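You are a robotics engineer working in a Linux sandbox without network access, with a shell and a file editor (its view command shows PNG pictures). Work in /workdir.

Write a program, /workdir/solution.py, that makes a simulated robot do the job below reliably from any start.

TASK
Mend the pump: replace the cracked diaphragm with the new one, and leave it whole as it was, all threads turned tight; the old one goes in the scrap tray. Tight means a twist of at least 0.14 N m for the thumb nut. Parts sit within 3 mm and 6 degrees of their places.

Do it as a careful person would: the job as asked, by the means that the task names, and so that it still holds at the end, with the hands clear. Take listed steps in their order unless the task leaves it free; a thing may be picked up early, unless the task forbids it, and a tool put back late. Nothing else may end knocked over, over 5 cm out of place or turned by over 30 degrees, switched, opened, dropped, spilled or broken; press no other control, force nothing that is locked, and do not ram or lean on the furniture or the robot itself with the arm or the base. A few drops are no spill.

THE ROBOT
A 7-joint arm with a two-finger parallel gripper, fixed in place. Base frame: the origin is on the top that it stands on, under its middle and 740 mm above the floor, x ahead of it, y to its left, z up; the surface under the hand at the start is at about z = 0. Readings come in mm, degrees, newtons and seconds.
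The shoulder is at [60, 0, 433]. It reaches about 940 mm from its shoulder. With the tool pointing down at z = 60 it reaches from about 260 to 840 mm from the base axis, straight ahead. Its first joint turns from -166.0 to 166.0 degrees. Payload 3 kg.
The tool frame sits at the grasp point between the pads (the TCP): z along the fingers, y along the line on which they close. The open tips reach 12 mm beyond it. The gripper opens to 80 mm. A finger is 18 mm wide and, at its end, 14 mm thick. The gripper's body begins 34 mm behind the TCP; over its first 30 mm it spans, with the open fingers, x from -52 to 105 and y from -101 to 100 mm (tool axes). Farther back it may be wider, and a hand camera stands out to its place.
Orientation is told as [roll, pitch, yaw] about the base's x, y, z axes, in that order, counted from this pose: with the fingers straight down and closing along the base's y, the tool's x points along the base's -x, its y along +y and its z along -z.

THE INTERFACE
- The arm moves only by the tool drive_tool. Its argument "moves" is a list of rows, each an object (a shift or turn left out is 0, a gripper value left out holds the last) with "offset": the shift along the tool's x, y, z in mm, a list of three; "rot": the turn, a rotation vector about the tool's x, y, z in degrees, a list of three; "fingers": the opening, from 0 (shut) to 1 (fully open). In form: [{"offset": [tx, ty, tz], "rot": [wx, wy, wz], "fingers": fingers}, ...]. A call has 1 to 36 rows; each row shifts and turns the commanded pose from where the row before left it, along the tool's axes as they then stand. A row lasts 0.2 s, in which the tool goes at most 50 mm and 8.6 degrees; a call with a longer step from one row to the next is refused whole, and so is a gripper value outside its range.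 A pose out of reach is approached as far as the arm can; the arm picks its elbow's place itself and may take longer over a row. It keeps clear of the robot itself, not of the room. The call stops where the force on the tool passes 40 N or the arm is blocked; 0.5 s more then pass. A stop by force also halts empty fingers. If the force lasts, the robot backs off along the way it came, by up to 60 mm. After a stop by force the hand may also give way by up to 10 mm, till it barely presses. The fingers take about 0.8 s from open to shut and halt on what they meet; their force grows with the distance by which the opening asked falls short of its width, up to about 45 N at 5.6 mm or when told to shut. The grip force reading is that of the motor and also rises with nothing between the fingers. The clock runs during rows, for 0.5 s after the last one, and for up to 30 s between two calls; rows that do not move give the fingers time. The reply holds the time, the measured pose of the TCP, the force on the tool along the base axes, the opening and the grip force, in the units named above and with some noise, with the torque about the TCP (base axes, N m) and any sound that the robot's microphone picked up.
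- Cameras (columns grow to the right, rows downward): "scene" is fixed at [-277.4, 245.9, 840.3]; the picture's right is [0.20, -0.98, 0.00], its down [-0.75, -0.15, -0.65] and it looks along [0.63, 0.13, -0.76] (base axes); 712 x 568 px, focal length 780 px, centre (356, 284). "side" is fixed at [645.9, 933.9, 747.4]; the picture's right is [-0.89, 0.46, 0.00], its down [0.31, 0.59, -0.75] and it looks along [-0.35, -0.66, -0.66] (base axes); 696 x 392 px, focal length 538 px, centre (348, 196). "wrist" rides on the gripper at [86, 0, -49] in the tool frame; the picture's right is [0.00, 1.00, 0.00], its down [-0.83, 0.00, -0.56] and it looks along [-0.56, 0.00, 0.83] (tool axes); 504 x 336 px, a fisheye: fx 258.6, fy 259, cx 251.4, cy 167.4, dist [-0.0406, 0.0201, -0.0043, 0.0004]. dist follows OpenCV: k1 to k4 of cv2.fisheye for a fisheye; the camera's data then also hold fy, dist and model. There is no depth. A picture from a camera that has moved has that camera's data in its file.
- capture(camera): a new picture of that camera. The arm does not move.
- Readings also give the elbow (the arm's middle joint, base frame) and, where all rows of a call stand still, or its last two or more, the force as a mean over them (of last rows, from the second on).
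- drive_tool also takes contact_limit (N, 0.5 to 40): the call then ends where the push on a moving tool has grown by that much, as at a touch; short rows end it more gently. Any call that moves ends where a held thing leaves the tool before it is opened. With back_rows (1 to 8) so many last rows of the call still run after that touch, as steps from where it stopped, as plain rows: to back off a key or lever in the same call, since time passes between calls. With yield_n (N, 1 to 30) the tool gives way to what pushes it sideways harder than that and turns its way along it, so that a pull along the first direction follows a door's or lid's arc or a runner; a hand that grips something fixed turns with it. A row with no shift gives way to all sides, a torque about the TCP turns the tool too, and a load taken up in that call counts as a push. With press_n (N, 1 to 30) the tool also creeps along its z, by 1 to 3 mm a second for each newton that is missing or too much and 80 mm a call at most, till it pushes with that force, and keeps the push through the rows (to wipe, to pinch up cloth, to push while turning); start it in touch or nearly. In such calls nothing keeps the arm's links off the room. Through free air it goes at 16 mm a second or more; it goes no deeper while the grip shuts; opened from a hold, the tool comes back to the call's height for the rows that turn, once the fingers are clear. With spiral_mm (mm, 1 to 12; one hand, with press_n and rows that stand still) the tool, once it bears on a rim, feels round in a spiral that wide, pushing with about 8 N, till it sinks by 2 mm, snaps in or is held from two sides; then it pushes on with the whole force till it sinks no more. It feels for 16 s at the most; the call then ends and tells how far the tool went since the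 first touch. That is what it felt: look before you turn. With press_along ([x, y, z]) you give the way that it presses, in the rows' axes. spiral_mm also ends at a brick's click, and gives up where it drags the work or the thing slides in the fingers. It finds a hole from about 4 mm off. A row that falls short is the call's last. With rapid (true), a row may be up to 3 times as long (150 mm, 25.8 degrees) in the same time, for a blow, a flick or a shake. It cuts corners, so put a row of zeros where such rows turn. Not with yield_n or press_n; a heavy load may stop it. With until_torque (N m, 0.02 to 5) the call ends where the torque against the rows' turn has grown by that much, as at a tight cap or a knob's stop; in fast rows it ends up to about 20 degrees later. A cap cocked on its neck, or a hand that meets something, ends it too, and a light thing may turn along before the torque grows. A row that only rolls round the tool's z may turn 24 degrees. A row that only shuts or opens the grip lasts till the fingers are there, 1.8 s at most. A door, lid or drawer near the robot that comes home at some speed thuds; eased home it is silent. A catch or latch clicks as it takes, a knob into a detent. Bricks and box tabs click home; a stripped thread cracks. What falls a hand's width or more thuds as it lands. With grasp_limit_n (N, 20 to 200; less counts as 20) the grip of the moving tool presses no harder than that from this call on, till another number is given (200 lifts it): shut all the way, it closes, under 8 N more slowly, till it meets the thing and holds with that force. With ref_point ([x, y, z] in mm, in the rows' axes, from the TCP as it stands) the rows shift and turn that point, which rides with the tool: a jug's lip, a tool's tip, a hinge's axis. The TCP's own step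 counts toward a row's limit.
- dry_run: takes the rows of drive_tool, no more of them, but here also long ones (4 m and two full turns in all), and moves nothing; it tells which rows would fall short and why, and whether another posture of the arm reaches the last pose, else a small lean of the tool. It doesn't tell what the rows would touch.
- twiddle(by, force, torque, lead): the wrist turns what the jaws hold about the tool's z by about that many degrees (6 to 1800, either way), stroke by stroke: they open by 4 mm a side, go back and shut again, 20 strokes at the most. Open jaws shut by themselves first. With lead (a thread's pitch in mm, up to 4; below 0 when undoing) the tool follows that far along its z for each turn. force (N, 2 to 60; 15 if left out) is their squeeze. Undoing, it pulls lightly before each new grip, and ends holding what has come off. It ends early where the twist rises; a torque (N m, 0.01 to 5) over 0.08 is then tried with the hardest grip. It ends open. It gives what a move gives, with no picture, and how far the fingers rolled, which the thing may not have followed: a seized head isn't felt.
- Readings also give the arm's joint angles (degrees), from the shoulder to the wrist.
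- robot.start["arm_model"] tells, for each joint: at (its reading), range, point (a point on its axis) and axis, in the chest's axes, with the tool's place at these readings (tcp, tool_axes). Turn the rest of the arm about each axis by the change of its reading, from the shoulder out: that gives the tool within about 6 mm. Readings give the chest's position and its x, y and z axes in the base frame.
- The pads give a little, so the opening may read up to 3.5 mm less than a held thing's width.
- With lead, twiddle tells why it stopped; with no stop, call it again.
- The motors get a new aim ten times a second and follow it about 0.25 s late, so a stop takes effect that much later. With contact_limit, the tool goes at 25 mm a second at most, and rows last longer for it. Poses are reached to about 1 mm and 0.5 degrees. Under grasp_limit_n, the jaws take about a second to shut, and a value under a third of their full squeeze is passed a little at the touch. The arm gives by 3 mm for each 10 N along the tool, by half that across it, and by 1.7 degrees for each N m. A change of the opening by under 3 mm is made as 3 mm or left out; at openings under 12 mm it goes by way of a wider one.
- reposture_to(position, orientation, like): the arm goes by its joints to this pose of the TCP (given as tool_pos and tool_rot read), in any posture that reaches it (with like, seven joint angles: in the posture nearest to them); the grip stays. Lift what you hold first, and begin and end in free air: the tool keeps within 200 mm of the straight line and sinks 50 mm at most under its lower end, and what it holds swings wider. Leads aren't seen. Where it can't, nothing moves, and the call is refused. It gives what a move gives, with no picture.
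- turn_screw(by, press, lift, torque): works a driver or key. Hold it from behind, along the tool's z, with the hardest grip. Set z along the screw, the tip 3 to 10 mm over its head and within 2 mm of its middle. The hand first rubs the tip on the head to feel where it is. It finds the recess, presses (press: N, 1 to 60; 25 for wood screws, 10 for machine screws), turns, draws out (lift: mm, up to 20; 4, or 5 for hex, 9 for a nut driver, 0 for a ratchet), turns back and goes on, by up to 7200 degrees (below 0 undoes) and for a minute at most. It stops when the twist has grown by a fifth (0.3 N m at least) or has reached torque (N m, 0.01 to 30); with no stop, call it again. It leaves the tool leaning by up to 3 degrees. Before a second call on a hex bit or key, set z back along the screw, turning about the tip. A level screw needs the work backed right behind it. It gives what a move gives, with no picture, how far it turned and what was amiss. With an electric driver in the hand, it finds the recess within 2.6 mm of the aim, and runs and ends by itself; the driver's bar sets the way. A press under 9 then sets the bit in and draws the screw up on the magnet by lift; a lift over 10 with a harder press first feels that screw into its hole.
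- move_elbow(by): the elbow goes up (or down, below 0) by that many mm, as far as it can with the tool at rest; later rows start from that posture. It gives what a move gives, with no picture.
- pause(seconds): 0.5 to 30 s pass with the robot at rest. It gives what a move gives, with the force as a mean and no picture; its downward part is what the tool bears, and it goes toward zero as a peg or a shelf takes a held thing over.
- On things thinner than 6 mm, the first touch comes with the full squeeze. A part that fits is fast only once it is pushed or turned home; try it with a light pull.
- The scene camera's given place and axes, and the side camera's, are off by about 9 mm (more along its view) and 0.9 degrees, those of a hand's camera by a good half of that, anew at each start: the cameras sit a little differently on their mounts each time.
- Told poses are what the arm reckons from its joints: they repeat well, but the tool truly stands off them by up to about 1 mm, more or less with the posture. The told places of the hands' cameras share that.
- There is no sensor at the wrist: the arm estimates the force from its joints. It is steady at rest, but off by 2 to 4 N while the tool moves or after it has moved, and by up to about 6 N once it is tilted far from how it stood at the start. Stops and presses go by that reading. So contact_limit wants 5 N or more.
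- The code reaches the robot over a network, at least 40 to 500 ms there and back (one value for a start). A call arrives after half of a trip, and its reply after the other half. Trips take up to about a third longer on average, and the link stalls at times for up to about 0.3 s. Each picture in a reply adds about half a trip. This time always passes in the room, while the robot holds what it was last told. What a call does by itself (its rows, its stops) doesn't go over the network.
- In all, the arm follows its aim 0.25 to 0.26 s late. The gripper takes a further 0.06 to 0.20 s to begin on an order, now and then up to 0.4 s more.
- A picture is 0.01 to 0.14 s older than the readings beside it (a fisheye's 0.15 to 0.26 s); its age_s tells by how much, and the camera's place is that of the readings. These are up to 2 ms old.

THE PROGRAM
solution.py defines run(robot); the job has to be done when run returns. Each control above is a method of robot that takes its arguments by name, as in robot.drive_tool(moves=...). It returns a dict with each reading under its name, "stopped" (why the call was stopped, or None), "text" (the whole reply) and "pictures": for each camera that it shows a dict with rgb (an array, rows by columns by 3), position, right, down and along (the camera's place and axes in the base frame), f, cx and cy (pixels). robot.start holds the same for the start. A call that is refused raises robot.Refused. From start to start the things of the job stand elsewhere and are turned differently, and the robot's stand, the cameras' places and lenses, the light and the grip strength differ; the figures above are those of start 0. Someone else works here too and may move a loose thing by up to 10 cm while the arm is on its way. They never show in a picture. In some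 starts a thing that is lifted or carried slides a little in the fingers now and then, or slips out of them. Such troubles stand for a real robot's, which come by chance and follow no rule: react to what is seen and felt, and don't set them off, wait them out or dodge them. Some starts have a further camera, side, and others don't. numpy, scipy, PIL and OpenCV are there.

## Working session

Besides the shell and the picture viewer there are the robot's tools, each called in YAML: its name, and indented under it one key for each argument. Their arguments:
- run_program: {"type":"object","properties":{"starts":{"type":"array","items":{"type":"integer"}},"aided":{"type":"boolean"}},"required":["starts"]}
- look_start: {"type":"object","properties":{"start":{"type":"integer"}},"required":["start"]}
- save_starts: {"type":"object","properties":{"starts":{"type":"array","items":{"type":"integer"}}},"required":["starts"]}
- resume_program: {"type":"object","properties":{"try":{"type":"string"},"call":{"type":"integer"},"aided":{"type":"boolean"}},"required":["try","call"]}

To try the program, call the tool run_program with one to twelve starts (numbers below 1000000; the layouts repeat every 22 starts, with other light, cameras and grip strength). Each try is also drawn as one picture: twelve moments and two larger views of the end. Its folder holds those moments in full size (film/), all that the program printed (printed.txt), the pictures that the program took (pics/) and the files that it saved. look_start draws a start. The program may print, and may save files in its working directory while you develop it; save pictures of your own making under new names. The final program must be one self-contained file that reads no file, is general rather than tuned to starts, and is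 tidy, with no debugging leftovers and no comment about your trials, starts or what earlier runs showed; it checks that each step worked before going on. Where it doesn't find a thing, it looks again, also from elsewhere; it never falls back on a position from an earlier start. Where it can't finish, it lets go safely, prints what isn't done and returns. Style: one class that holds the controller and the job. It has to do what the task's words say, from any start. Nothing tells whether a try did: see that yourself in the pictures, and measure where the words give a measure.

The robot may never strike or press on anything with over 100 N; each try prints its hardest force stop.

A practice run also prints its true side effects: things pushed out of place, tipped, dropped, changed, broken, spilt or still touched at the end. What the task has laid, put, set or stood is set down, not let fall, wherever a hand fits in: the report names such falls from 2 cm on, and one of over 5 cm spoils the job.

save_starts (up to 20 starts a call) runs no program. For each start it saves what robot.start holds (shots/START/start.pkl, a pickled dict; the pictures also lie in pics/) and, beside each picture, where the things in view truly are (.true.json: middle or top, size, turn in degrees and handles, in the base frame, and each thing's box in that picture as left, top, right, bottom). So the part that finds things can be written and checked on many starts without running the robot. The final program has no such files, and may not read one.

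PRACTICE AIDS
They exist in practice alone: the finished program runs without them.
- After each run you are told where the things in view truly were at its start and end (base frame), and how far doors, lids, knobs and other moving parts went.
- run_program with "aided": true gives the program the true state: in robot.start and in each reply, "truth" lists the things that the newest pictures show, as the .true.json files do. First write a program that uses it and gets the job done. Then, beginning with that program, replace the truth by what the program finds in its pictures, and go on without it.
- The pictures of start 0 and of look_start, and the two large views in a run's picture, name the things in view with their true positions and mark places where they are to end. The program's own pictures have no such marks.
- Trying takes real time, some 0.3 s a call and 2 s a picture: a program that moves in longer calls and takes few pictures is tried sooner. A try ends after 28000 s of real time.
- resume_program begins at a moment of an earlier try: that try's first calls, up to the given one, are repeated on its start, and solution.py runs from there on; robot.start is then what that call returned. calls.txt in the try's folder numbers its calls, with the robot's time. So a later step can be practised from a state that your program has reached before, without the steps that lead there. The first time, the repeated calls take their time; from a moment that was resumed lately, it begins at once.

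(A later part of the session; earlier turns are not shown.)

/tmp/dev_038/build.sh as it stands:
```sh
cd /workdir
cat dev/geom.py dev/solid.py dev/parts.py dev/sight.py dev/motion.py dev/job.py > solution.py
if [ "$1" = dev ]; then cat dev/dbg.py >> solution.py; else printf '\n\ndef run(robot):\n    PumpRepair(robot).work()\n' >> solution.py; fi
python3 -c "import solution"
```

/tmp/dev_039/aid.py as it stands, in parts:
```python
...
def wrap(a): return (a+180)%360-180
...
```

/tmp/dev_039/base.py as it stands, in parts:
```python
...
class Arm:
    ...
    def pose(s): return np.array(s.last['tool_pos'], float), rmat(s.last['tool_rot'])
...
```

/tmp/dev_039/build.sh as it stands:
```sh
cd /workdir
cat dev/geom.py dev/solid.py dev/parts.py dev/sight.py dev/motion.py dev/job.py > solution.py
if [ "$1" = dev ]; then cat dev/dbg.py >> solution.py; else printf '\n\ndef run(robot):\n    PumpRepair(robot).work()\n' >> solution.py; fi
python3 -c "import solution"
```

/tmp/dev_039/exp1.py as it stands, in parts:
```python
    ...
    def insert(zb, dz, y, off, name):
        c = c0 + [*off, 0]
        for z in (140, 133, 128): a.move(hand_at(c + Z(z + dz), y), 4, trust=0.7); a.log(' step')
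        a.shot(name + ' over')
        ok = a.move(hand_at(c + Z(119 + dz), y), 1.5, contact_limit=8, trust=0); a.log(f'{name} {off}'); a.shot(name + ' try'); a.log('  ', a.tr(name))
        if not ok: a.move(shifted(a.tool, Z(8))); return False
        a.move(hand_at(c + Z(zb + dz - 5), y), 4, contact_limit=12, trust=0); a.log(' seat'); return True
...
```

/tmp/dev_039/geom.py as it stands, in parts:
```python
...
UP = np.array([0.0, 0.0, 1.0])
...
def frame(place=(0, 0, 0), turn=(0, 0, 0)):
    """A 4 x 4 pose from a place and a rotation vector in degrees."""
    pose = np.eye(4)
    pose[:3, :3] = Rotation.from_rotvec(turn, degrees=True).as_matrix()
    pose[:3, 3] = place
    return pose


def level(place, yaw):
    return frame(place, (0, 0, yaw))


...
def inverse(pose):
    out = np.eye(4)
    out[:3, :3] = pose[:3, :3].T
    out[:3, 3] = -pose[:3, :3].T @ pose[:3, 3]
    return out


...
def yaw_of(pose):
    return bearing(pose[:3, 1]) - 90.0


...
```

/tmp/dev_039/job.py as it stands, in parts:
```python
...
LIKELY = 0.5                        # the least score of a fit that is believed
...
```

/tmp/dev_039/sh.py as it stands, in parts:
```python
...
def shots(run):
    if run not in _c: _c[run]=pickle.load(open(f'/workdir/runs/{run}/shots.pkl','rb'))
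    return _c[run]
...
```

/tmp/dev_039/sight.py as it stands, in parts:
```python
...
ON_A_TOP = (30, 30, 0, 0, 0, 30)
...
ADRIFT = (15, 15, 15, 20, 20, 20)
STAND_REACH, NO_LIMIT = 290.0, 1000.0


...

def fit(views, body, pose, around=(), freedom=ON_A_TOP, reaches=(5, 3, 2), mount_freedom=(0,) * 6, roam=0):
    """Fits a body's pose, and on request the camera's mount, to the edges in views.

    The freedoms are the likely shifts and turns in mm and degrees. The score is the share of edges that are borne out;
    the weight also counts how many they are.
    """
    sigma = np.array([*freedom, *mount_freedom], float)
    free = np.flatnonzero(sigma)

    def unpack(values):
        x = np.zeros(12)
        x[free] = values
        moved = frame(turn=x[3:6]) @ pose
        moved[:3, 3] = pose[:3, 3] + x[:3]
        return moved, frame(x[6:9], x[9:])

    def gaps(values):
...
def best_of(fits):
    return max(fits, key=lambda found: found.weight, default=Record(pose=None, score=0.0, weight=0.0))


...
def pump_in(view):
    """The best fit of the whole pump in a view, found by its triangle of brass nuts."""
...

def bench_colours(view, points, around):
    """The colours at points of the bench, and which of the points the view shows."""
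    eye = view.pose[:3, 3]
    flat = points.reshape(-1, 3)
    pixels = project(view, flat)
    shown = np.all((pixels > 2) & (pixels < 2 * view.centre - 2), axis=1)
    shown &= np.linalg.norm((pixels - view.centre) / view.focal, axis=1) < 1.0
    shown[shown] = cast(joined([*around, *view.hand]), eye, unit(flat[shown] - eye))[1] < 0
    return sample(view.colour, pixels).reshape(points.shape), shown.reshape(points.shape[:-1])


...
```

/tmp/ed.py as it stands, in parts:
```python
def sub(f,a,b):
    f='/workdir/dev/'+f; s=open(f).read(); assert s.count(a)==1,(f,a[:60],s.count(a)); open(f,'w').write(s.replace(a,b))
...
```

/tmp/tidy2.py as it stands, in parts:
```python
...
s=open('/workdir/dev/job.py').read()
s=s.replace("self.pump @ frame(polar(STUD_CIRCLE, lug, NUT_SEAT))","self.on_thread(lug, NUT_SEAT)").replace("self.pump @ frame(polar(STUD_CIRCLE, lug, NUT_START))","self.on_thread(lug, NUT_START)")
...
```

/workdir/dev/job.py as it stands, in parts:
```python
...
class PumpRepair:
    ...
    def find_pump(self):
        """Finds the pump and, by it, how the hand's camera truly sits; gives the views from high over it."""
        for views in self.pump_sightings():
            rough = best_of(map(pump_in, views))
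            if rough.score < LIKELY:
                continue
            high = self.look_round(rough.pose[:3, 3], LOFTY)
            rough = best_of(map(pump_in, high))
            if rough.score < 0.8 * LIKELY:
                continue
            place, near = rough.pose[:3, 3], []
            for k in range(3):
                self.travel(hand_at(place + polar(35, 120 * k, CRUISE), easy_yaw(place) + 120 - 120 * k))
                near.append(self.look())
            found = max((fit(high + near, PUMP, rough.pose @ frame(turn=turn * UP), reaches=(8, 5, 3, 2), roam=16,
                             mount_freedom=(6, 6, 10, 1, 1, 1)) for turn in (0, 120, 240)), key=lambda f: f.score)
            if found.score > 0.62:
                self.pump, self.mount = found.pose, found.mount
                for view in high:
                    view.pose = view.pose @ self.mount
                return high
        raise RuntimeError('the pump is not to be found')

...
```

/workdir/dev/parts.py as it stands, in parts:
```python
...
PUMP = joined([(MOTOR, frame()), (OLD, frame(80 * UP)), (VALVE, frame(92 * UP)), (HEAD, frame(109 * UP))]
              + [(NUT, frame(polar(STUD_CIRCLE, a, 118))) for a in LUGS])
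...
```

```bash
cd /workdir; cat dev/motion.py dev/dbg.py
```

```text
# ---------------------------------------------------------------- ways for the hand

SHOULDER = np.array([60.0, 0.0, 433.0])
MAST = np.array([-163.0, 178.0, 0.0])    # the foot of the mast on the robot's own stand
LEFTMOST = 100.0                         # the azimuth up to which the arm is well clear of it
CRUISE, LOFTY = 190.0, 380.0             # heights of the TCP for crossing the bench and for looking over it
WRIST_MIDDLE, WRIST_SPAN = -45.0, 136.0  # the middle of the last joint's range, and how far it goes either way
ARM_RADIUS = 66.0


def azimuth(place):
    return bearing(place[:2] - SHOULDER[:2])


def easy_yaw(place):
    """The tool's yaw that puts the last joint in the middle of its range."""
    return azimuth(place) - WRIST_MIDDLE


def wrist_strain(pose):
    """How far from the middle of its range a pose puts the last joint."""
    return wrap(yaw_of(pose) - easy_yaw(pose[:3, 3]))


def wrist_offset(pose):
    """How far out from the shoulder the wrist is, and how far above it."""
    wrist = apply(pose, (0, 0, -210)) - SHOULDER
    return math.hypot(*wrist[:2]) - 88, wrist[2]


def forearm(pose):
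    """The middles of balls that about cover the wrist and the forearm, which bulges to its left."""
    hub, axis = apply(pose, (0, 0, -210)), pose[:3, 2]
    span, out = math.dist(hub, SHOULDER), unit(hub - SHOULDER)
    along = min(326.0, (326 ** 2 - 430 ** 2 + span ** 2) / (2 * span))
    back = unit(SHOULDER + along * out + (80 + math.sqrt(326 ** 2 - along ** 2)) * unit(UP - out[2] * out) - hub)
    left = unit(np.cross(axis, back))
    wrist = hub + 88 * np.cross(left, axis)
    return np.array([hub - 25 * axis, wrist, wrist + 70 * left, wrist + 100 * back + 55 * left,
                     wrist + 200 * back + 20 * left])


def raised(pose, z):
    """The pose at another height, drawn away from the base as far as the folded elbow needs."""
    pose = shifted(pose, (z - pose[2, 3]) * UP)
    out, up = wrist_offset(pose)
    return shifted(pose, polar(max(0.0, math.sqrt(max(0.0, 205 ** 2 - up ** 2)) - out), azimuth(pose[:3, 3])))


def way_down(pose, top, step=40):
    """Poses from a height down to a pose."""
    return [raised(pose, z) for z in np.arange(top, max(60, pose[2, 3] + 4), -step)] + [pose]


def way_out(pose):
    """Poses from a low one up to where all of the hand has passed the pump's top."""
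    return [raised(pose, pose[2, 3] + rise) for rise in range(0, 151, 21)]


def round_the_mast(place):
    """Poses that lead from a place beside the mast close round its back, then up over the shoulder to its front."""
    for angle in np.arange(bearing(place - MAST) % 360, 400, 15):
        radius = np.interp(angle, (150, 180, 220, 320), (182, 170, 170, 220))
        place = MAST + polar(radius, angle, np.interp(angle, (190, 280), (420, 880)))
        yield hand_at(place, 180 if angle < 250 else azimuth(place) + 20)


def backed(tool, by):
    """The tool's pose, drawn back along its fingers."""
    return tool @ frame(-by * UP)


def rows_along(poses, strain, step, swing=8.4):
    """Rows that lead through the poses, turning the way that keeps the last joint in its range."""
    rows, last = [], poses[0]
    strains = [strain + wrap(wrist_strain(last) - strain)] + [wrist_strain(pose) for pose in poses[1:]]
    for start, goal, turn in zip(poses, poses[1:], np.diff(strains)):
        turn += wrap(azimuth(goal[:3, 3]) - azimuth(start[:3, 3]))
        rest, way = turn_between(frame(turn=turn * UP) @ start, goal), goal[:3, 3] - start[:3, 3]
        count = max(1, math.ceil(max(np.linalg.norm(way) / step, (abs(turn) + np.linalg.norm(rest)) / swing)))
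        for share in np.arange(1, count + 1) / count:
            pose = frame(turn=share * turn * UP) @ start @ frame(turn=share * rest)
            pose[:3, 3] = start[:3, 3] + share * way
            rows.append({'offset': (inverse(last) @ pose)[:3, 3].tolist(), 'rot': turn_between(last, pose).tolist()})
            last = pose
    return rows


def roll(by, lead=0.0):
    """Rows that roll the tool round its z, following a thread's lead."""
    count = max(1, math.ceil(abs(by) / 24))
    return [{'rot': [0, 0, by / count], 'offset': [0, 0, lead * by / count / 360]}] * count




import pickle, traceback, time
CLUMSY = 0.0
class Dbg(PumpRepair):
    def __init__(self, robot):
        self.logf = open('log.txt', 'w'); self.shots = []; self.depth = 0; self.drops = 0; self.rng = np.random.default_rng(sum(int(np.asarray(p['rgb'], float).sum()) for p in robot.start['pictures'].values()))
        super().__init__(robot)
    def log(self, *a):
        print(f"{self.reply['time']:.0f}", ' ' * self.depth + ' '.join(str(x) for x in a), file=self.logf, flush=True)
    def reachable(self, pose, *further):
        ok = super().reachable(pose, *further)
        if not ok:
            self.nos = getattr(self, 'nos', 0) + 1
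            if self.nos % 40 == 20: self.log('NO', self.nos, _d(pose), self.robot.dry_run(moves=self.rows_to([*self.way_to(pose), *further], 150, 40))['text'][:200])
        return ok
    def read(self, reply):
        super().read(reply)
        for l in reply['text'].split('\n'):
            if re.search('lean[te]|thud|heard|crack', l): self.log('LEANT', reply['tool_pos'], l[:160])
    lastw = None
    def fingers(self, opening):
        super().fingers(opening)
        if opening == 0: self.lastw = self.width
    def look(self):
        c = self.robot.capture(camera='wrist'); p = c['pictures']['wrist']
        view = make_view(p); view.pose = view.pose @ self.mount; view.hand = [(hand(self.width), self.tool)]
        q = {k: v for k, v in p.items() if k != 'rgb'}; q['png'] = cv2.imencode('.png', np.asarray(p['rgb']))[1]
        self.shots.append(dict(tag=f"{self.reply['time']:.0f}s", pic=q, tool=self.tool, w=self.width, mount=self.mount, pump=self.pump, truth=c.get('truth'),
                               poses=[i.pose for i in self.things], held=self.held and [i is self.held for i in self.things].index(True), names=[i.name for i in self.things], bare=self.valve.body is BARE_VALVE, grip=self.grip, limits=self.ground is not None and (self.ground, self.walls)))
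        view.n = len(self.shots) - 1
        return view
    def stands_firm(self, lug):
        def yaw():
            T = [t for t in self.robot.capture(camera='wrist').get('truth') or [] if 'nut' in t['name']]
            t = min(T, key=lambda t: math.dist(t['centre'][:2], self.on_thread(lug, 0)[:2, 3]), default=None)
            return t and (round(t['yaw']), t['centre'][2])
        a = yaw(); self.felt = [], []; r = super().stands_firm(lug)
        self.log('FIRM', r, a, yaw(), lug, *self.felt); return r
    def drive(self, rows, trust=0.5, **o):
        if CLUMSY and self.held is not None and not o and len(rows) > 4 and not any('fingers' in x for x in rows) and abs(rows[0].get('rot', [0, 0, 0])[2]) < 10 and self.rng.random() < CLUMSY and self.drops < 5:
            k = self.rng.integers(0, min(len(rows), 30) - 1); rows = [dict(x) for x in rows[:k + 3]] + [{}] * 2; rows[k]['fingers'] = (self.width + 8) / 80
            super().drive(rows, trust); super().drive([{'fingers': 0}]); self.log('CLUMSY', self.held.name, self.reply['tool_pos']); self.drops += 1
            return False
        ok = super().drive(rows, trust, **o); r = self.reply
        if rows == [{'rot': [0, 0, 12]}]: self.felt[0].append(r['wrist_torque'][2]); self.felt[1].append(self.width)
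        why = (r['stopped'] or 'SHORT').replace('the force on the tool', 'F').replace('stopped in ', '')
        if not ok: self.log('!', r['tool_pos'], round(r['tool_rot'][2]), 'w', r['gripper_width'], 'q', round(r['joint angles'][2]), round(r['joint angles'][6]), why[:20] if 'changed' in why or 'torque' in why else why[:60])
        for k in r:
            if 'sound' in k or 'hear' in k or 'micro' in k: self.log('SOUND', r[k])
        return ok
def _d(x):
    if isinstance(x, np.ndarray) and x.shape == (4, 4): return f"({x[0,3]:.1f},{x[1,3]:.1f},{x[2,3]:.1f} y{yaw_of(x):.1f} t{min(tilt_of(x),180-tilt_of(x)) if tilt_of(x)>150 else tilt_of(x):.1f}{'v' if tilt_of(x)>150 else ''})"
    if isinstance(x, np.ndarray): return str(x.round().astype(int).tolist())
    if hasattr(x, 'name'): return x.name.split()[0]
    if hasattr(x, 'score'): return f"{x.score:.2f}{_d(x.pose)}"
    if isinstance(x, tuple): return ' '.join(map(_d, x))
    if isinstance(x, float): return f'{x:.0f}'
    if isinstance(x, list) and x and hasattr(x[0], 'colour'): return ''.join(map(_d, x))
    if hasattr(x, 'colour'): return f"#{getattr(x,'n','')}"
    return '' if x is None or callable(x) or isinstance(x, list) else str(x)
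def _wrap(name, top):
    f = getattr(PumpRepair, name)
    def g(self, *a, **k):
        if top: self.log(name, *map(_d, a)); self.depth += 1
        try: r = f(self, *a, **k)
        finally: self.depth -= top
        more = ''
        if name == 'measure_grip': more = f"#{len(self.shots)-1} {_d(self.grip)} w{self.width}"
        if name == 'pull_test': more = f"F {self.reply['ft_force'][2]} z {self.tool[2,3]}"
        if name == 'survey': more = f"{_d(self.pump)} mount {self.mount[:3,3].round(1)}"
        if name == 'tighten': more = str(r)
        if name == 'pick' and not r: more = f'w{self.lastw}'
        if name == 'dropped' and not r: return r
        if name == 'locate': more = _d(a[0].pose)
        if name == 'at_home': more = _d(self.lastfit)
        if not top or more or r is False: self.log(name + '=', *([] if top else map(_d, a)), _d(r), more)
        return r
    setattr(Dbg, name, g)
for _n in 'turn_over survey unscrew bring pick park scrap thread_on screw_on start_nut tighten unwind unhook set_down withdraw'.split(): _wrap(_n, 1)
for _n in 'locate recognise measure_grip best_grip at_home pull_test dropped'.split(): _wrap(_n, 0)
_fit = fit
def fit(*a, **k):
    Dbg.lastfit = _fit(*a, **k); return Dbg.lastfit
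def run(robot):
    job = Dbg(robot)
    try: job.work()
    except Exception: traceback.print_exc(file=job.logf); print(traceback.format_exc()[-300:])
    finally: job.logf.flush(); pickle.dump(job.shots, open('shots.pkl', 'wb'))
```

```bash
cd /workdir; cat dev/geom.py | sed -n 1,171p; cat /tmp/ed.py; nproc; ls runs | awk -F_ '{print $1}' | uniq -c | tail -30 | tr '\n' ';'
```

```text
"""Mends a diaphragm pump: thumb nuts, head and valve plate off, the diaphragm swapped, all built up and made tight.

Things are found by fitting simple solids to the edges in the cameras' pictures. Each handling step is checked by
sight or by feel and is done over if it failed. Lengths are in mm, angles in degrees, poses 4 x 4 in the base frame.
"""
import contextlib
import functools
import itertools
import math
import re
from types import SimpleNamespace as Record

import cv2
import numpy as np
from scipy import ndimage
from scipy.optimize import least_squares
from scipy.spatial.distance import cdist
from scipy.spatial.transform import Rotation
from scipy.stats import siegelslopes

# ---------------------------------------------------------------- poses

UP = np.array([0.0, 0.0, 1.0])
FINGERS_DOWN = np.diag([-1.0, 1.0, -1.0])


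def wrap(angle, period=360.0):
    return (angle + period / 2) % period - period / 2


def polar(radius, angle, z=0.0):
    return np.array([radius * math.cos(math.radians(angle)), radius * math.sin(math.radians(angle)), z])


def bearing(v):
    return math.degrees(math.atan2(v[1], v[0]))


def unit(v):
    return v / np.maximum(np.linalg.norm(v, axis=-1, keepdims=True), 1e-9)


def frame(place=(0, 0, 0), turn=(0, 0, 0)):
    """A 4 x 4 pose from a place and a rotation vector in degrees."""
    pose = np.eye(4)
    pose[:3, :3] = Rotation.from_rotvec(turn, degrees=True).as_matrix()
    pose[:3, 3] = place
    return pose


def level(place, yaw):
    return frame(place, (0, 0, yaw))


def hand_at(place, yaw, lean=0.0):
    """The tool pointing down; a positive lean tips the hand away from its camera's side."""
    pose = level(place, yaw) @ frame(turn=(0, lean, 0))
    pose[:3, :3] = pose[:3, :3] @ FINGERS_DOWN
    return pose


def inverse(pose):
    out = np.eye(4)
    out[:3, :3] = pose[:3, :3].T
    out[:3, 3] = -pose[:3, :3].T @ pose[:3, 3]
    return out


def apply(pose, points):
    return np.asarray(points, float) @ pose[:3, :3].T + pose[:3, 3]


def shifted(pose, by):
    return frame(by) @ pose


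def yaw_of(pose):
    return bearing(pose[:3, 1]) - 90.0


def tilt_of(pose):
    return angle_between(pose[:3, 2], UP)


def angle_between(a, b):
    return math.degrees(math.acos(np.clip(unit(a) @ unit(b), -1, 1)))


def turn_between(a, b):
    """The rotation vector, in degrees and in a's axes, that turns a into b."""
    return Rotation.from_matrix(a[:3, :3].T @ b[:3, :3]).as_rotvec(degrees=True)


def alike(a, b):
    """Tells whether two poses are about the same."""
    return math.dist(a[:3, 3], b[:3, 3]) < 15 and np.linalg.norm(turn_between(a, b)) < 17


# ---------------------------------------------------------------- cameras

def colour_of(rgb):
    """Brightness and two hues of each pixel, against the picture's middling grey."""
    rgb = np.asarray(rgb, np.float32)[..., :3] + 3
    top = rgb.max(2)
    neutral = (rgb.min(2) > 0.75 * top) & (top > 60)
    rgb = rgb / (np.median(rgb[neutral], 0) if neutral.any() else 128)
    mean = rgb.mean(2)
    return np.dstack([0.35 * np.log(mean), *(-np.diff(rgb, axis=2).transpose(2, 0, 1) / (mean + 0.1))])


def make_view(picture):
    """A picture with its camera's pose and lens."""
    pose = np.eye(4)
    u, _, vt = np.linalg.svd(np.array([picture['right'], picture['down'], picture['along']], float).T)
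    pose[:3, :3] = u @ vt
    pose[:3, 3] = picture['position']
    light = (np.asarray(picture['rgb'], np.float32)[..., :3] / 255) ** 1.8
    return Record(colour=colour_of(picture['rgb']), light=light, pose=pose, hand=[], dist=picture.get('dist'),
                  focal=np.array([picture['f'], picture.get('fy', picture['f'])], float),
                  centre=np.array([picture['cx'], picture['cy']], float))


def fisheye_gain(view, theta):
    k, t = view.dist, theta * theta
    return 1 + t * (k[0] + t * (k[1] + t * (k[2] + t * k[3])))


def to_pixels(view, q):
    """Pixels of points given in the camera's own axes."""
    if view.dist is None:
        return view.centre + view.focal * q[..., :2] / np.maximum(q[..., 2:], 1e-3)
    r = np.hypot(q[..., 0], q[..., 1]) + 1e-9
    theta = np.arctan2(r, q[..., 2])
    return view.centre + view.focal * q[..., :2] * (theta * fisheye_gain(view, theta) / r)[..., None]


def to_rays(view, pixels):
    """Unit rays, in the camera's own axes, through pixels."""
    m = (np.asarray(pixels, float) - view.centre) / view.focal
    if view.dist is None:
        return unit(np.concatenate([m, np.ones_like(m[..., :1])], -1))
    bent = theta = np.linalg.norm(m, axis=-1, keepdims=True) + 1e-9
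    for _ in range(4):
        theta = bent / fisheye_gain(view, theta)
    return np.concatenate([m / bent * np.sin(theta), np.cos(theta)], -1)


def project(view, points):
    return to_pixels(view, apply(inverse(view.pose), points))


def sight_lines(view, pixels):
    return to_rays(view, pixels) @ view.pose[:3, :3].T


def on_plane(view, pixels, z):
    """Where the lines of sight through pixels meet a height."""
    eye, rays = view.pose[:3, 3], sight_lines(view, pixels)
    return eye + rays * (z - eye[2]) / np.minimum(rays[..., 2:], -1e-3)


def sample(image, pixels):
    """Bilinear samples of an image at pixels of any shape; zero outside it."""
    flat = np.asarray(pixels, np.float32).reshape(-1, 2)
    count, width = len(flat), 1024
    grid = np.zeros((count // width + 1, width, 2), np.float32)
    grid.reshape(-1, 2)[:count] = flat
    out = cv2.remap(image, grid, None, cv2.INTER_LINEAR, borderMode=cv2.BORDER_CONSTANT)
    return out.reshape((-1,) + image.shape[2:])[:count].reshape(np.shape(pixels)[:-1] + image.shape[2:])


def sub(f,a,b):
    f='/workdir/dev/'+f; s=open(f).read(); assert s.count(a)==1,(f,a[:60],s.count(a)); open(f,'w').write(s.replace(a,b))
def between(f,a,b,new):
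    f='/workdir/dev/'+f; s=open(f).read(); assert s.count(a)==1,(f,a,s.count(a)); i=s.index(a); k=s.index(b,i) if b else len(s); open(f,'w').write(s[:i]+new+s[k:])
2
      1 024;      1 025;     11 026;     12 027;      1 028;      1 029;      1 030;      1 031;     11 032;      1 033;     12 034;      1 035;      1 036;     11 037;     11 038;     11 039;     11 040;      1 041;      1 042;      2 043;      1 045;      1 046;      1 047;      3 048;      3 049;      3 050;      3 051;     12 052;     12 053;     12 055;
```

```bash
cd /workdir; grep -h "survey=" runs/0{38,52,53,55}_*/log.txt | sed 's/.*mount//' | tr '\n' ' '; cat runs/055_start880328/log.txt | head -40
```

```text
 [-2.5  2.3  1.8]  [-3.7 -1.2 -1. ]  [ 2.9  0.8 -1.1]  [-3.1 -5.6  6.3]  [ 0.6 -1.3 -0.6]  [2.8 3.7 5.7]  [-0.8 -5.3  7.7]  [  0.3   0.4 -15.6]  [ 0.4 -2.1 -7.7]  [  1.9  -2.5 -17.8]  [-2.1  7.2 -0.8]  [ 5.4 -0.5  8.3]  [-1.2 -1.4 -2.5]  [ 4.5 -5.1 10.5]  [-2.6 -0.3  6.7]  [3.  0.3 4.8]  [ 3.  -1.9  9.8]  [-3.6 -2.6 -2.7]  [-1.2  3.1 11.6]  [ 1.2 -3.8  3.6]  [-0.8  3.6 -3.9]  [-0.4  2.2 -7.7]  [0.5 2.3 2.6]  [7.4 3.4 0.8]  [-0.5  1.3 -4. ]  [ 0.5 -2.   5.6]  [-7.8 -0.9 -1.4]  [ 2.1 -2.  -4. ]  [-1.1 -2.4  7.1]  [-6.4  1.6 -6.8]  [-2.7  2.2  6. ]  [ 2.7  5.  -6.7]  [-2.9  3.   4. ]  [-2.   1.8 -0.4]  [3.7 1.9 9.5]  [ 2.1  2.8 10.4]  [-5.8 -4.2  1.4]  [-1.   3.8 -7. ]  [ 7.1  1.1 -4.3]  [ 5.3  6.5 -9.1]  [-1.5 -3.7  0.3]  [-3.1 -1.4  0.7]  [ 5.7  4.1 -1.2]  [6.  1.3 7.8]  [ 3.9 -0.3 -5.4]  [-5.8 -2.9 -7.9] 0 survey
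0  unhook
145  LEANT [406.8, 196.4, 354.9] the forearm leant on something, up to 27 N
145  ! [406.8, 196.4, 354.9] -45 w 79.9 q -56 100 row 13: the arm was blocked; the commanded pose is now the m
147  LEANT [407.2, 196.1, 352.8] the forearm leant on something, up to 82 N
147  ! [407.2, 196.1, 352.8] -26 w 79.9 q -57 82 row 3: the arm was blocked (forearm on something outside); t
149  LEANT [407.0, 196.1, 351.9] the forearm leant on something, up to 34 N
149  ! [407.0, 196.1, 351.9] -11 w 79.9 q -57 67 row 2: the arm was blocked (forearm on something outside); t
149 withdraw
```

```bash
cd /workdir; cp -r dev /tmp/dev_055; cat > /tmp/e88.py <<'EOF'
import sys; sys.path.insert(0,'/tmp')
from ed import *
sub('sight.py',"""STAND_REACH, NO_LIMIT = 290.0, 1000.0
""","""MOUNT_PLAY = (6, 6, 10, 1, 1, 1)  # the same for the hand's camera, in its own axes
STAND_REACH, NO_LIMIT = 290.0, 1000.0
""")
sub('sight.py','''def fit(views, body, pose, around=(), freedom=ON_A_TOP, reaches=(5, 3, 2), mount_freedom=(0,) * 6, roam=0):
    """Fits a body's pose, and on request the camera's mount, to the edges in views.
''','''def fit(views, body, pose, around=(), freedom=ON_A_TOP, reaches=(5, 3, 2), roam=0, rough_mount=None):
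    """Fits a body's pose, and the camera's mount if a rough one is given, to the edges in views.
''')
sub('sight.py',"""    sigma = np.array([*freedom, *mount_freedom], float)
    free = np.flatnonzero(sigma)
""","""    sigma = np.array([*freedom, *(() if rough_mount is None else MOUNT_PLAY)], float)
    free, first_mount = np.flatnonzero(sigma), np.eye(4) if rough_mount is None else rough_mount
""")
sub('sight.py',"return moved, frame(x[6:9], x[9:])","return moved, first_mount @ frame(x[6:9], x[9:])")
sub('sight.py','''def bench_colours(view, points, around):''','''def reconciled(views):
    """The pump's pose and the camera's mount by which the pump's fits in single views agree."""
    fits = [pump_in(view) for view in views]
    best = best_of(fits)
    if best.score < 0.8 * LIKELY:
        return best
    terms, places = [np.hstack([np.zeros((3, 2)), np.diag(1 / np.array(MOUNT_PLAY[:3]))])], [np.zeros(3)]
    for view, found in zip(views, fits):
        if found.score > max(0.4, best.score - 0.25):
            terms.append(np.hstack([np.eye(2), -view.pose[:2, :3]]))
            places.append(found.pose[:2, 3])
    x, y, *shift = np.linalg.lstsq(np.concatenate(terms), np.concatenate(places), rcond=None)[0]
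    return fit(views, PUMP, level((x, y, 0), yaw_of(best.pose)), roam=6, rough_mount=frame(shift))


def calibrated(views, rough):
    """The best fit of the pump and of the camera's mount in views, whichever way round the rough fit has the pump."""
    return max((fit(views, PUMP, rough.pose @ frame(turn=turn * UP), reaches=(8, 5, 3, 2), roam=16,
                    rough_mount=rough.mount) for turn in (0, 120, 240)), key=lambda found: found.score)


def bench_colours(view, points, around):''')
sub('job.py',"rough = best_of(map(pump_in, high))\n","rough = reconciled(high)\n")
sub('job.py',"""            found = max((fit(high + near, PUMP, rough.pose @ frame(turn=turn * UP), reaches=(8, 5, 3, 2), roam=16,
                             mount_freedom=(6, 6, 10, 1, 1, 1)) for turn in (0, 120, 240)), key=lambda f: f.score)
""","""            found = calibrated(high + near, rough)
""")
EOF
python3 /tmp/e88.py; grep -n "LIKELY *=" dev/*.py; grep -n "mount_freedom" dev/*.py; sh dev/build.sh dev
cat > /tmp/t88.py <<'EOF'
import sys; sys.path.insert(0,'/workdir/dev')
from sh import *
import glob,os,time,copy
from multiprocessing import Pool
def one(a):
    run,seed=a
    try: sh_=shots(run)
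    except Exception as e: return f'{run} no shots'
    V=[view(run,i) for i in range(6)]
    ref=next((s for s in sh_ if s['pump'] is not None),None)
    err=np.eye(4)
    if seed:
        if ref is None: return run+' skip'
        rng=np.random.default_rng(seed); x=rng.normal(size=6); x*=4.2/np.linalg.norm(x); x*=np.array([4,4,7,.4,.4,.4])
        err=frame(x[:3],x[3:])
        for v in V: v.pose=v.pose@ref['mount']@inverse(err)
    t=time.time(); r=reconciled(V[:3])
    if r.score<0.4: return f'{run} {seed} ROUGH FAIL {r.score:.2f} {err[:3,3]}'
    f=calibrated(V,r); t=time.time()-t
    want=err if seed else (ref['mount'] if ref else np.eye(4))
    d=(f.pose[:2,3]-ref['pump'][:2,3], wrap(yaw_of(f.pose)-yaw_of(ref['pump']))) if ref else (f.pose[:2,3],yaw_of(f.pose))
    _c=sys.modules['sh']._c; _c.clear()
    return f"{run} {seed} rough {r.score:.2f} final {f.score:.2f} dp {d[0]} dy {d[1]:.1f} mount {want[:3,3].round(0)} dm {(f.mount[:3,3]-want[:3,3]).round(1)} rough dm {(r.mount[:3,3]-want[:3,3]).round(0)} {t:.0f}s"+(' FAIL' if f.score<.62 or (ref and (np.abs(d[0]).max()>1 or abs(d[1])>1)) else '')
if __name__=='__main__':
    runs=[os.path.basename(p) for k in sys.argv[1].split(',') for p in sorted(glob.glob(f'/workdir/runs/{k}*'))]
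    seeded=int(sys.argv[2])
    with Pool(2) as p:
        for l in p.imap(one,[(r,seeded and seeded+i) for i,r in enumerate(runs)]): print(l,flush=True)
EOF
OMP_NUM_THREADS=1 timeout 570 python3 /tmp/t88.py 055,052 0
```

```text
dev/parts.py:5:LIKELY = 0.5  # the score from which a fit is believed
055_start30 0 rough 0.85 final 0.84 dp [329.5 449.5] dy -134.9 mount [0. 0. 0.] dm [ 2.1  2.8 10.4] rough dm [3. 3. 9.] 6s
055_start31 0 rough 0.88 final 0.85 dp [500.28  14.63] dy 0.2 mount [0. 0. 0.] dm [-5.8 -4.2  1.4] rough dm [-7. -4.  1.] 6s
055_start880130 0 rough 0.76 final 0.81 dp [ 84.44 499.29] dy 89.9 mount [0. 0. 0.] dm [-1.   3.8 -7. ] rough dm [ -2.   4. -10.] 5s
055_start880262 0 rough 0.80 final 0.81 dp [ 84.81 499.97] dy 89.9 mount [0. 0. 0.] dm [ 7.1  1.1 -4.3] rough dm [ 7. -1. -6.] 5s
055_start880306 0 rough 0.89 final 0.80 dp [ 86.11 499.76] dy -269.9 mount [0. 0. 0.] dm [ 5.3  6.5 -9.1] rough dm [ -0.   4. -10.] 4s
055_start880328 0 rough 0.82 final 0.83 dp [ 85.51 499.95] dy -269.9 mount [0. 0. 0.] dm [5.2 6.6 9.2] rough dm [5. 6. 7.] 5s
055_start880394 0 rough 0.75 final 0.81 dp [ 85.37 500.61] dy 90.0 mount [0. 0. 0.] dm [-1.5 -3.7  0.3] rough dm [-3. -2. -2.] 5s
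055_start880438 0 rough 0.71 final 0.79 dp [ 84.48 500.44] dy 89.8 mount [0. 0. 0.] dm [-3.1 -1.4  0.7] rough dm [-5. -1. -2.] 5s
055_start880460 0 rough 0.73 final 0.80 dp [ 84.88 499.94] dy -269.9 mount [0. 0. 0.] dm [ 5.7  4.1 -1.2] rough dm [ 4.  5. -3.] 5s
055_start880526 0 rough 0.87 final 0.84 dp [ 86.09 500.11] dy -269.7 mount [0. 0. 0.] dm [5.6 1.  7.8] rough dm [7. 1. 7.] 5s
055_start880636 0 rough 0.86 final 0.85 dp [ 84.47 500.78] dy -269.9 mount [0. 0. 0.] dm [ 3.9 -0.3 -5.4] rough dm [ 4. -1. -7.] 5s
055_start880658 0 rough 0.71 final 0.80 dp [ 86.48 500.64] dy -269.9 mount [0. 0. 0.] dm [-5.8 -2.9 -7.9] rough dm [ -7.  -3. -11.] 5s
052_start155 0 rough 0.88 final 0.85 dp [0. 0.] dy 0.0 mount [ 5. -1.  8.] dm [ 0. -0.  0.] rough dm [-2. -2. -2.] 5s
052_start160 0 rough 0.72 final 0.81 dp [-0.  0.] dy 0.0 mount [-1. -1. -3.] dm [-0.  0. -0.] rough dm [-1.  0. -2.] 5s
052_start161 0 rough 0.85 final 0.85 dp [-0. -0.] dy 0.0 mount [ 5. -5. 10.] dm [ 0. -0. -0.] rough dm [-0.  3. -1.] 5s
052_start165 0 rough 0.84 final 0.85 dp [0. 0.] dy -0.0 mount [-3. -0.  7.] dm [-0. -0.  0.] rough dm [ 3.  3. -1.] 5s
052_start166 0 rough 0.88 final 0.86 dp [-0.  0.] dy -0.0 mount [3. 0. 5.] dm [ 0. -0.  0.] rough dm [ 0. -2. -2.] 5s
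052_start167 0 rough 0.86 final 0.84 dp [0. 0.] dy 0.0 mount [ 3. -2. 10.] dm [-0. -0.  0.] rough dm [-2.  2. -1.] 5s
052_start170 0 rough 0.88 final 0.85 dp [-0.  0.] dy 0.0 mount [-4. -3. -3.] dm [-0. -0. -0.] rough dm [-1. -1. -1.] 5s
052_start172 0 rough 0.76 final 0.80 dp [-0. -0.] dy 0.0 mount [-1.  3. 12.] dm [0. 0. 0.] rough dm [-0.  2. -2.] 5s
052_start173 0 rough 0.81 final 0.84 dp [0. 0.] dy -0.0 mount [ 1. -4.  4.] dm [ 0.  0. -0.] rough dm [-1.  2. -1.] 5s
052_start175 0 rough 0.80 final 0.84 dp [ 0. -0.] dy 0.0 mount [-1.  4. -4.] dm [-0.  0. -0.] rough dm [-1. -0. -2.] 5s
052_start240 0 rough 0.86 final 0.85 dp [0. 0.] dy -0.0 mount [-0.  2. -8.] dm [-0. -0. -0.] rough dm [-1. -1. -1.] 5s
052_start880064 0 rough 0.86 final 0.86 dp [-0.  0.] dy -0.0 mount [0. 2. 3.] dm [-0. -0. -0.] rough dm [-1. -0. -1.] 5s
```

```bash
cd /workdir; OMP_NUM_THREADS=1 timeout 570 python3 /tmp/t88.py 052,053,038,037,034,032 100 > /tmp/o88.txt; grep -c . /tmp/o88.txt; grep -E "FAIL|skip|no shots" /tmp/o88.txt; awk '{print $4,$6}' /tmp/o88.txt | sort | head -5 | tr '\n' ';'
```

```text
69
052_start160 101 ROUGH FAIL 0.00 [ -5.46 -14.06   7.29]
052_start240 110 ROUGH FAIL 0.00 [ 2.31  1.25 19.88]
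038_start136 126 ROUGH FAIL 0.00 [ 0.39  0.67 23.61]
037_start111 136 ROUGH FAIL 0.00 [ 0.24 -9.6  14.89]
034_start85 148 ROUGH FAIL 0.00 [ 1.12 -4.82 24.31]
032_start67 159 ROUGH FAIL 0.00 [ -6.05 -10.56  12.05]
032_start82 167 ROUGH FAIL 0.00 [10.9  -3.13 12.22]
0.64 0.79;0.65 0.77;0.66 0.78;0.68 0.80;0.71 0.80;
```

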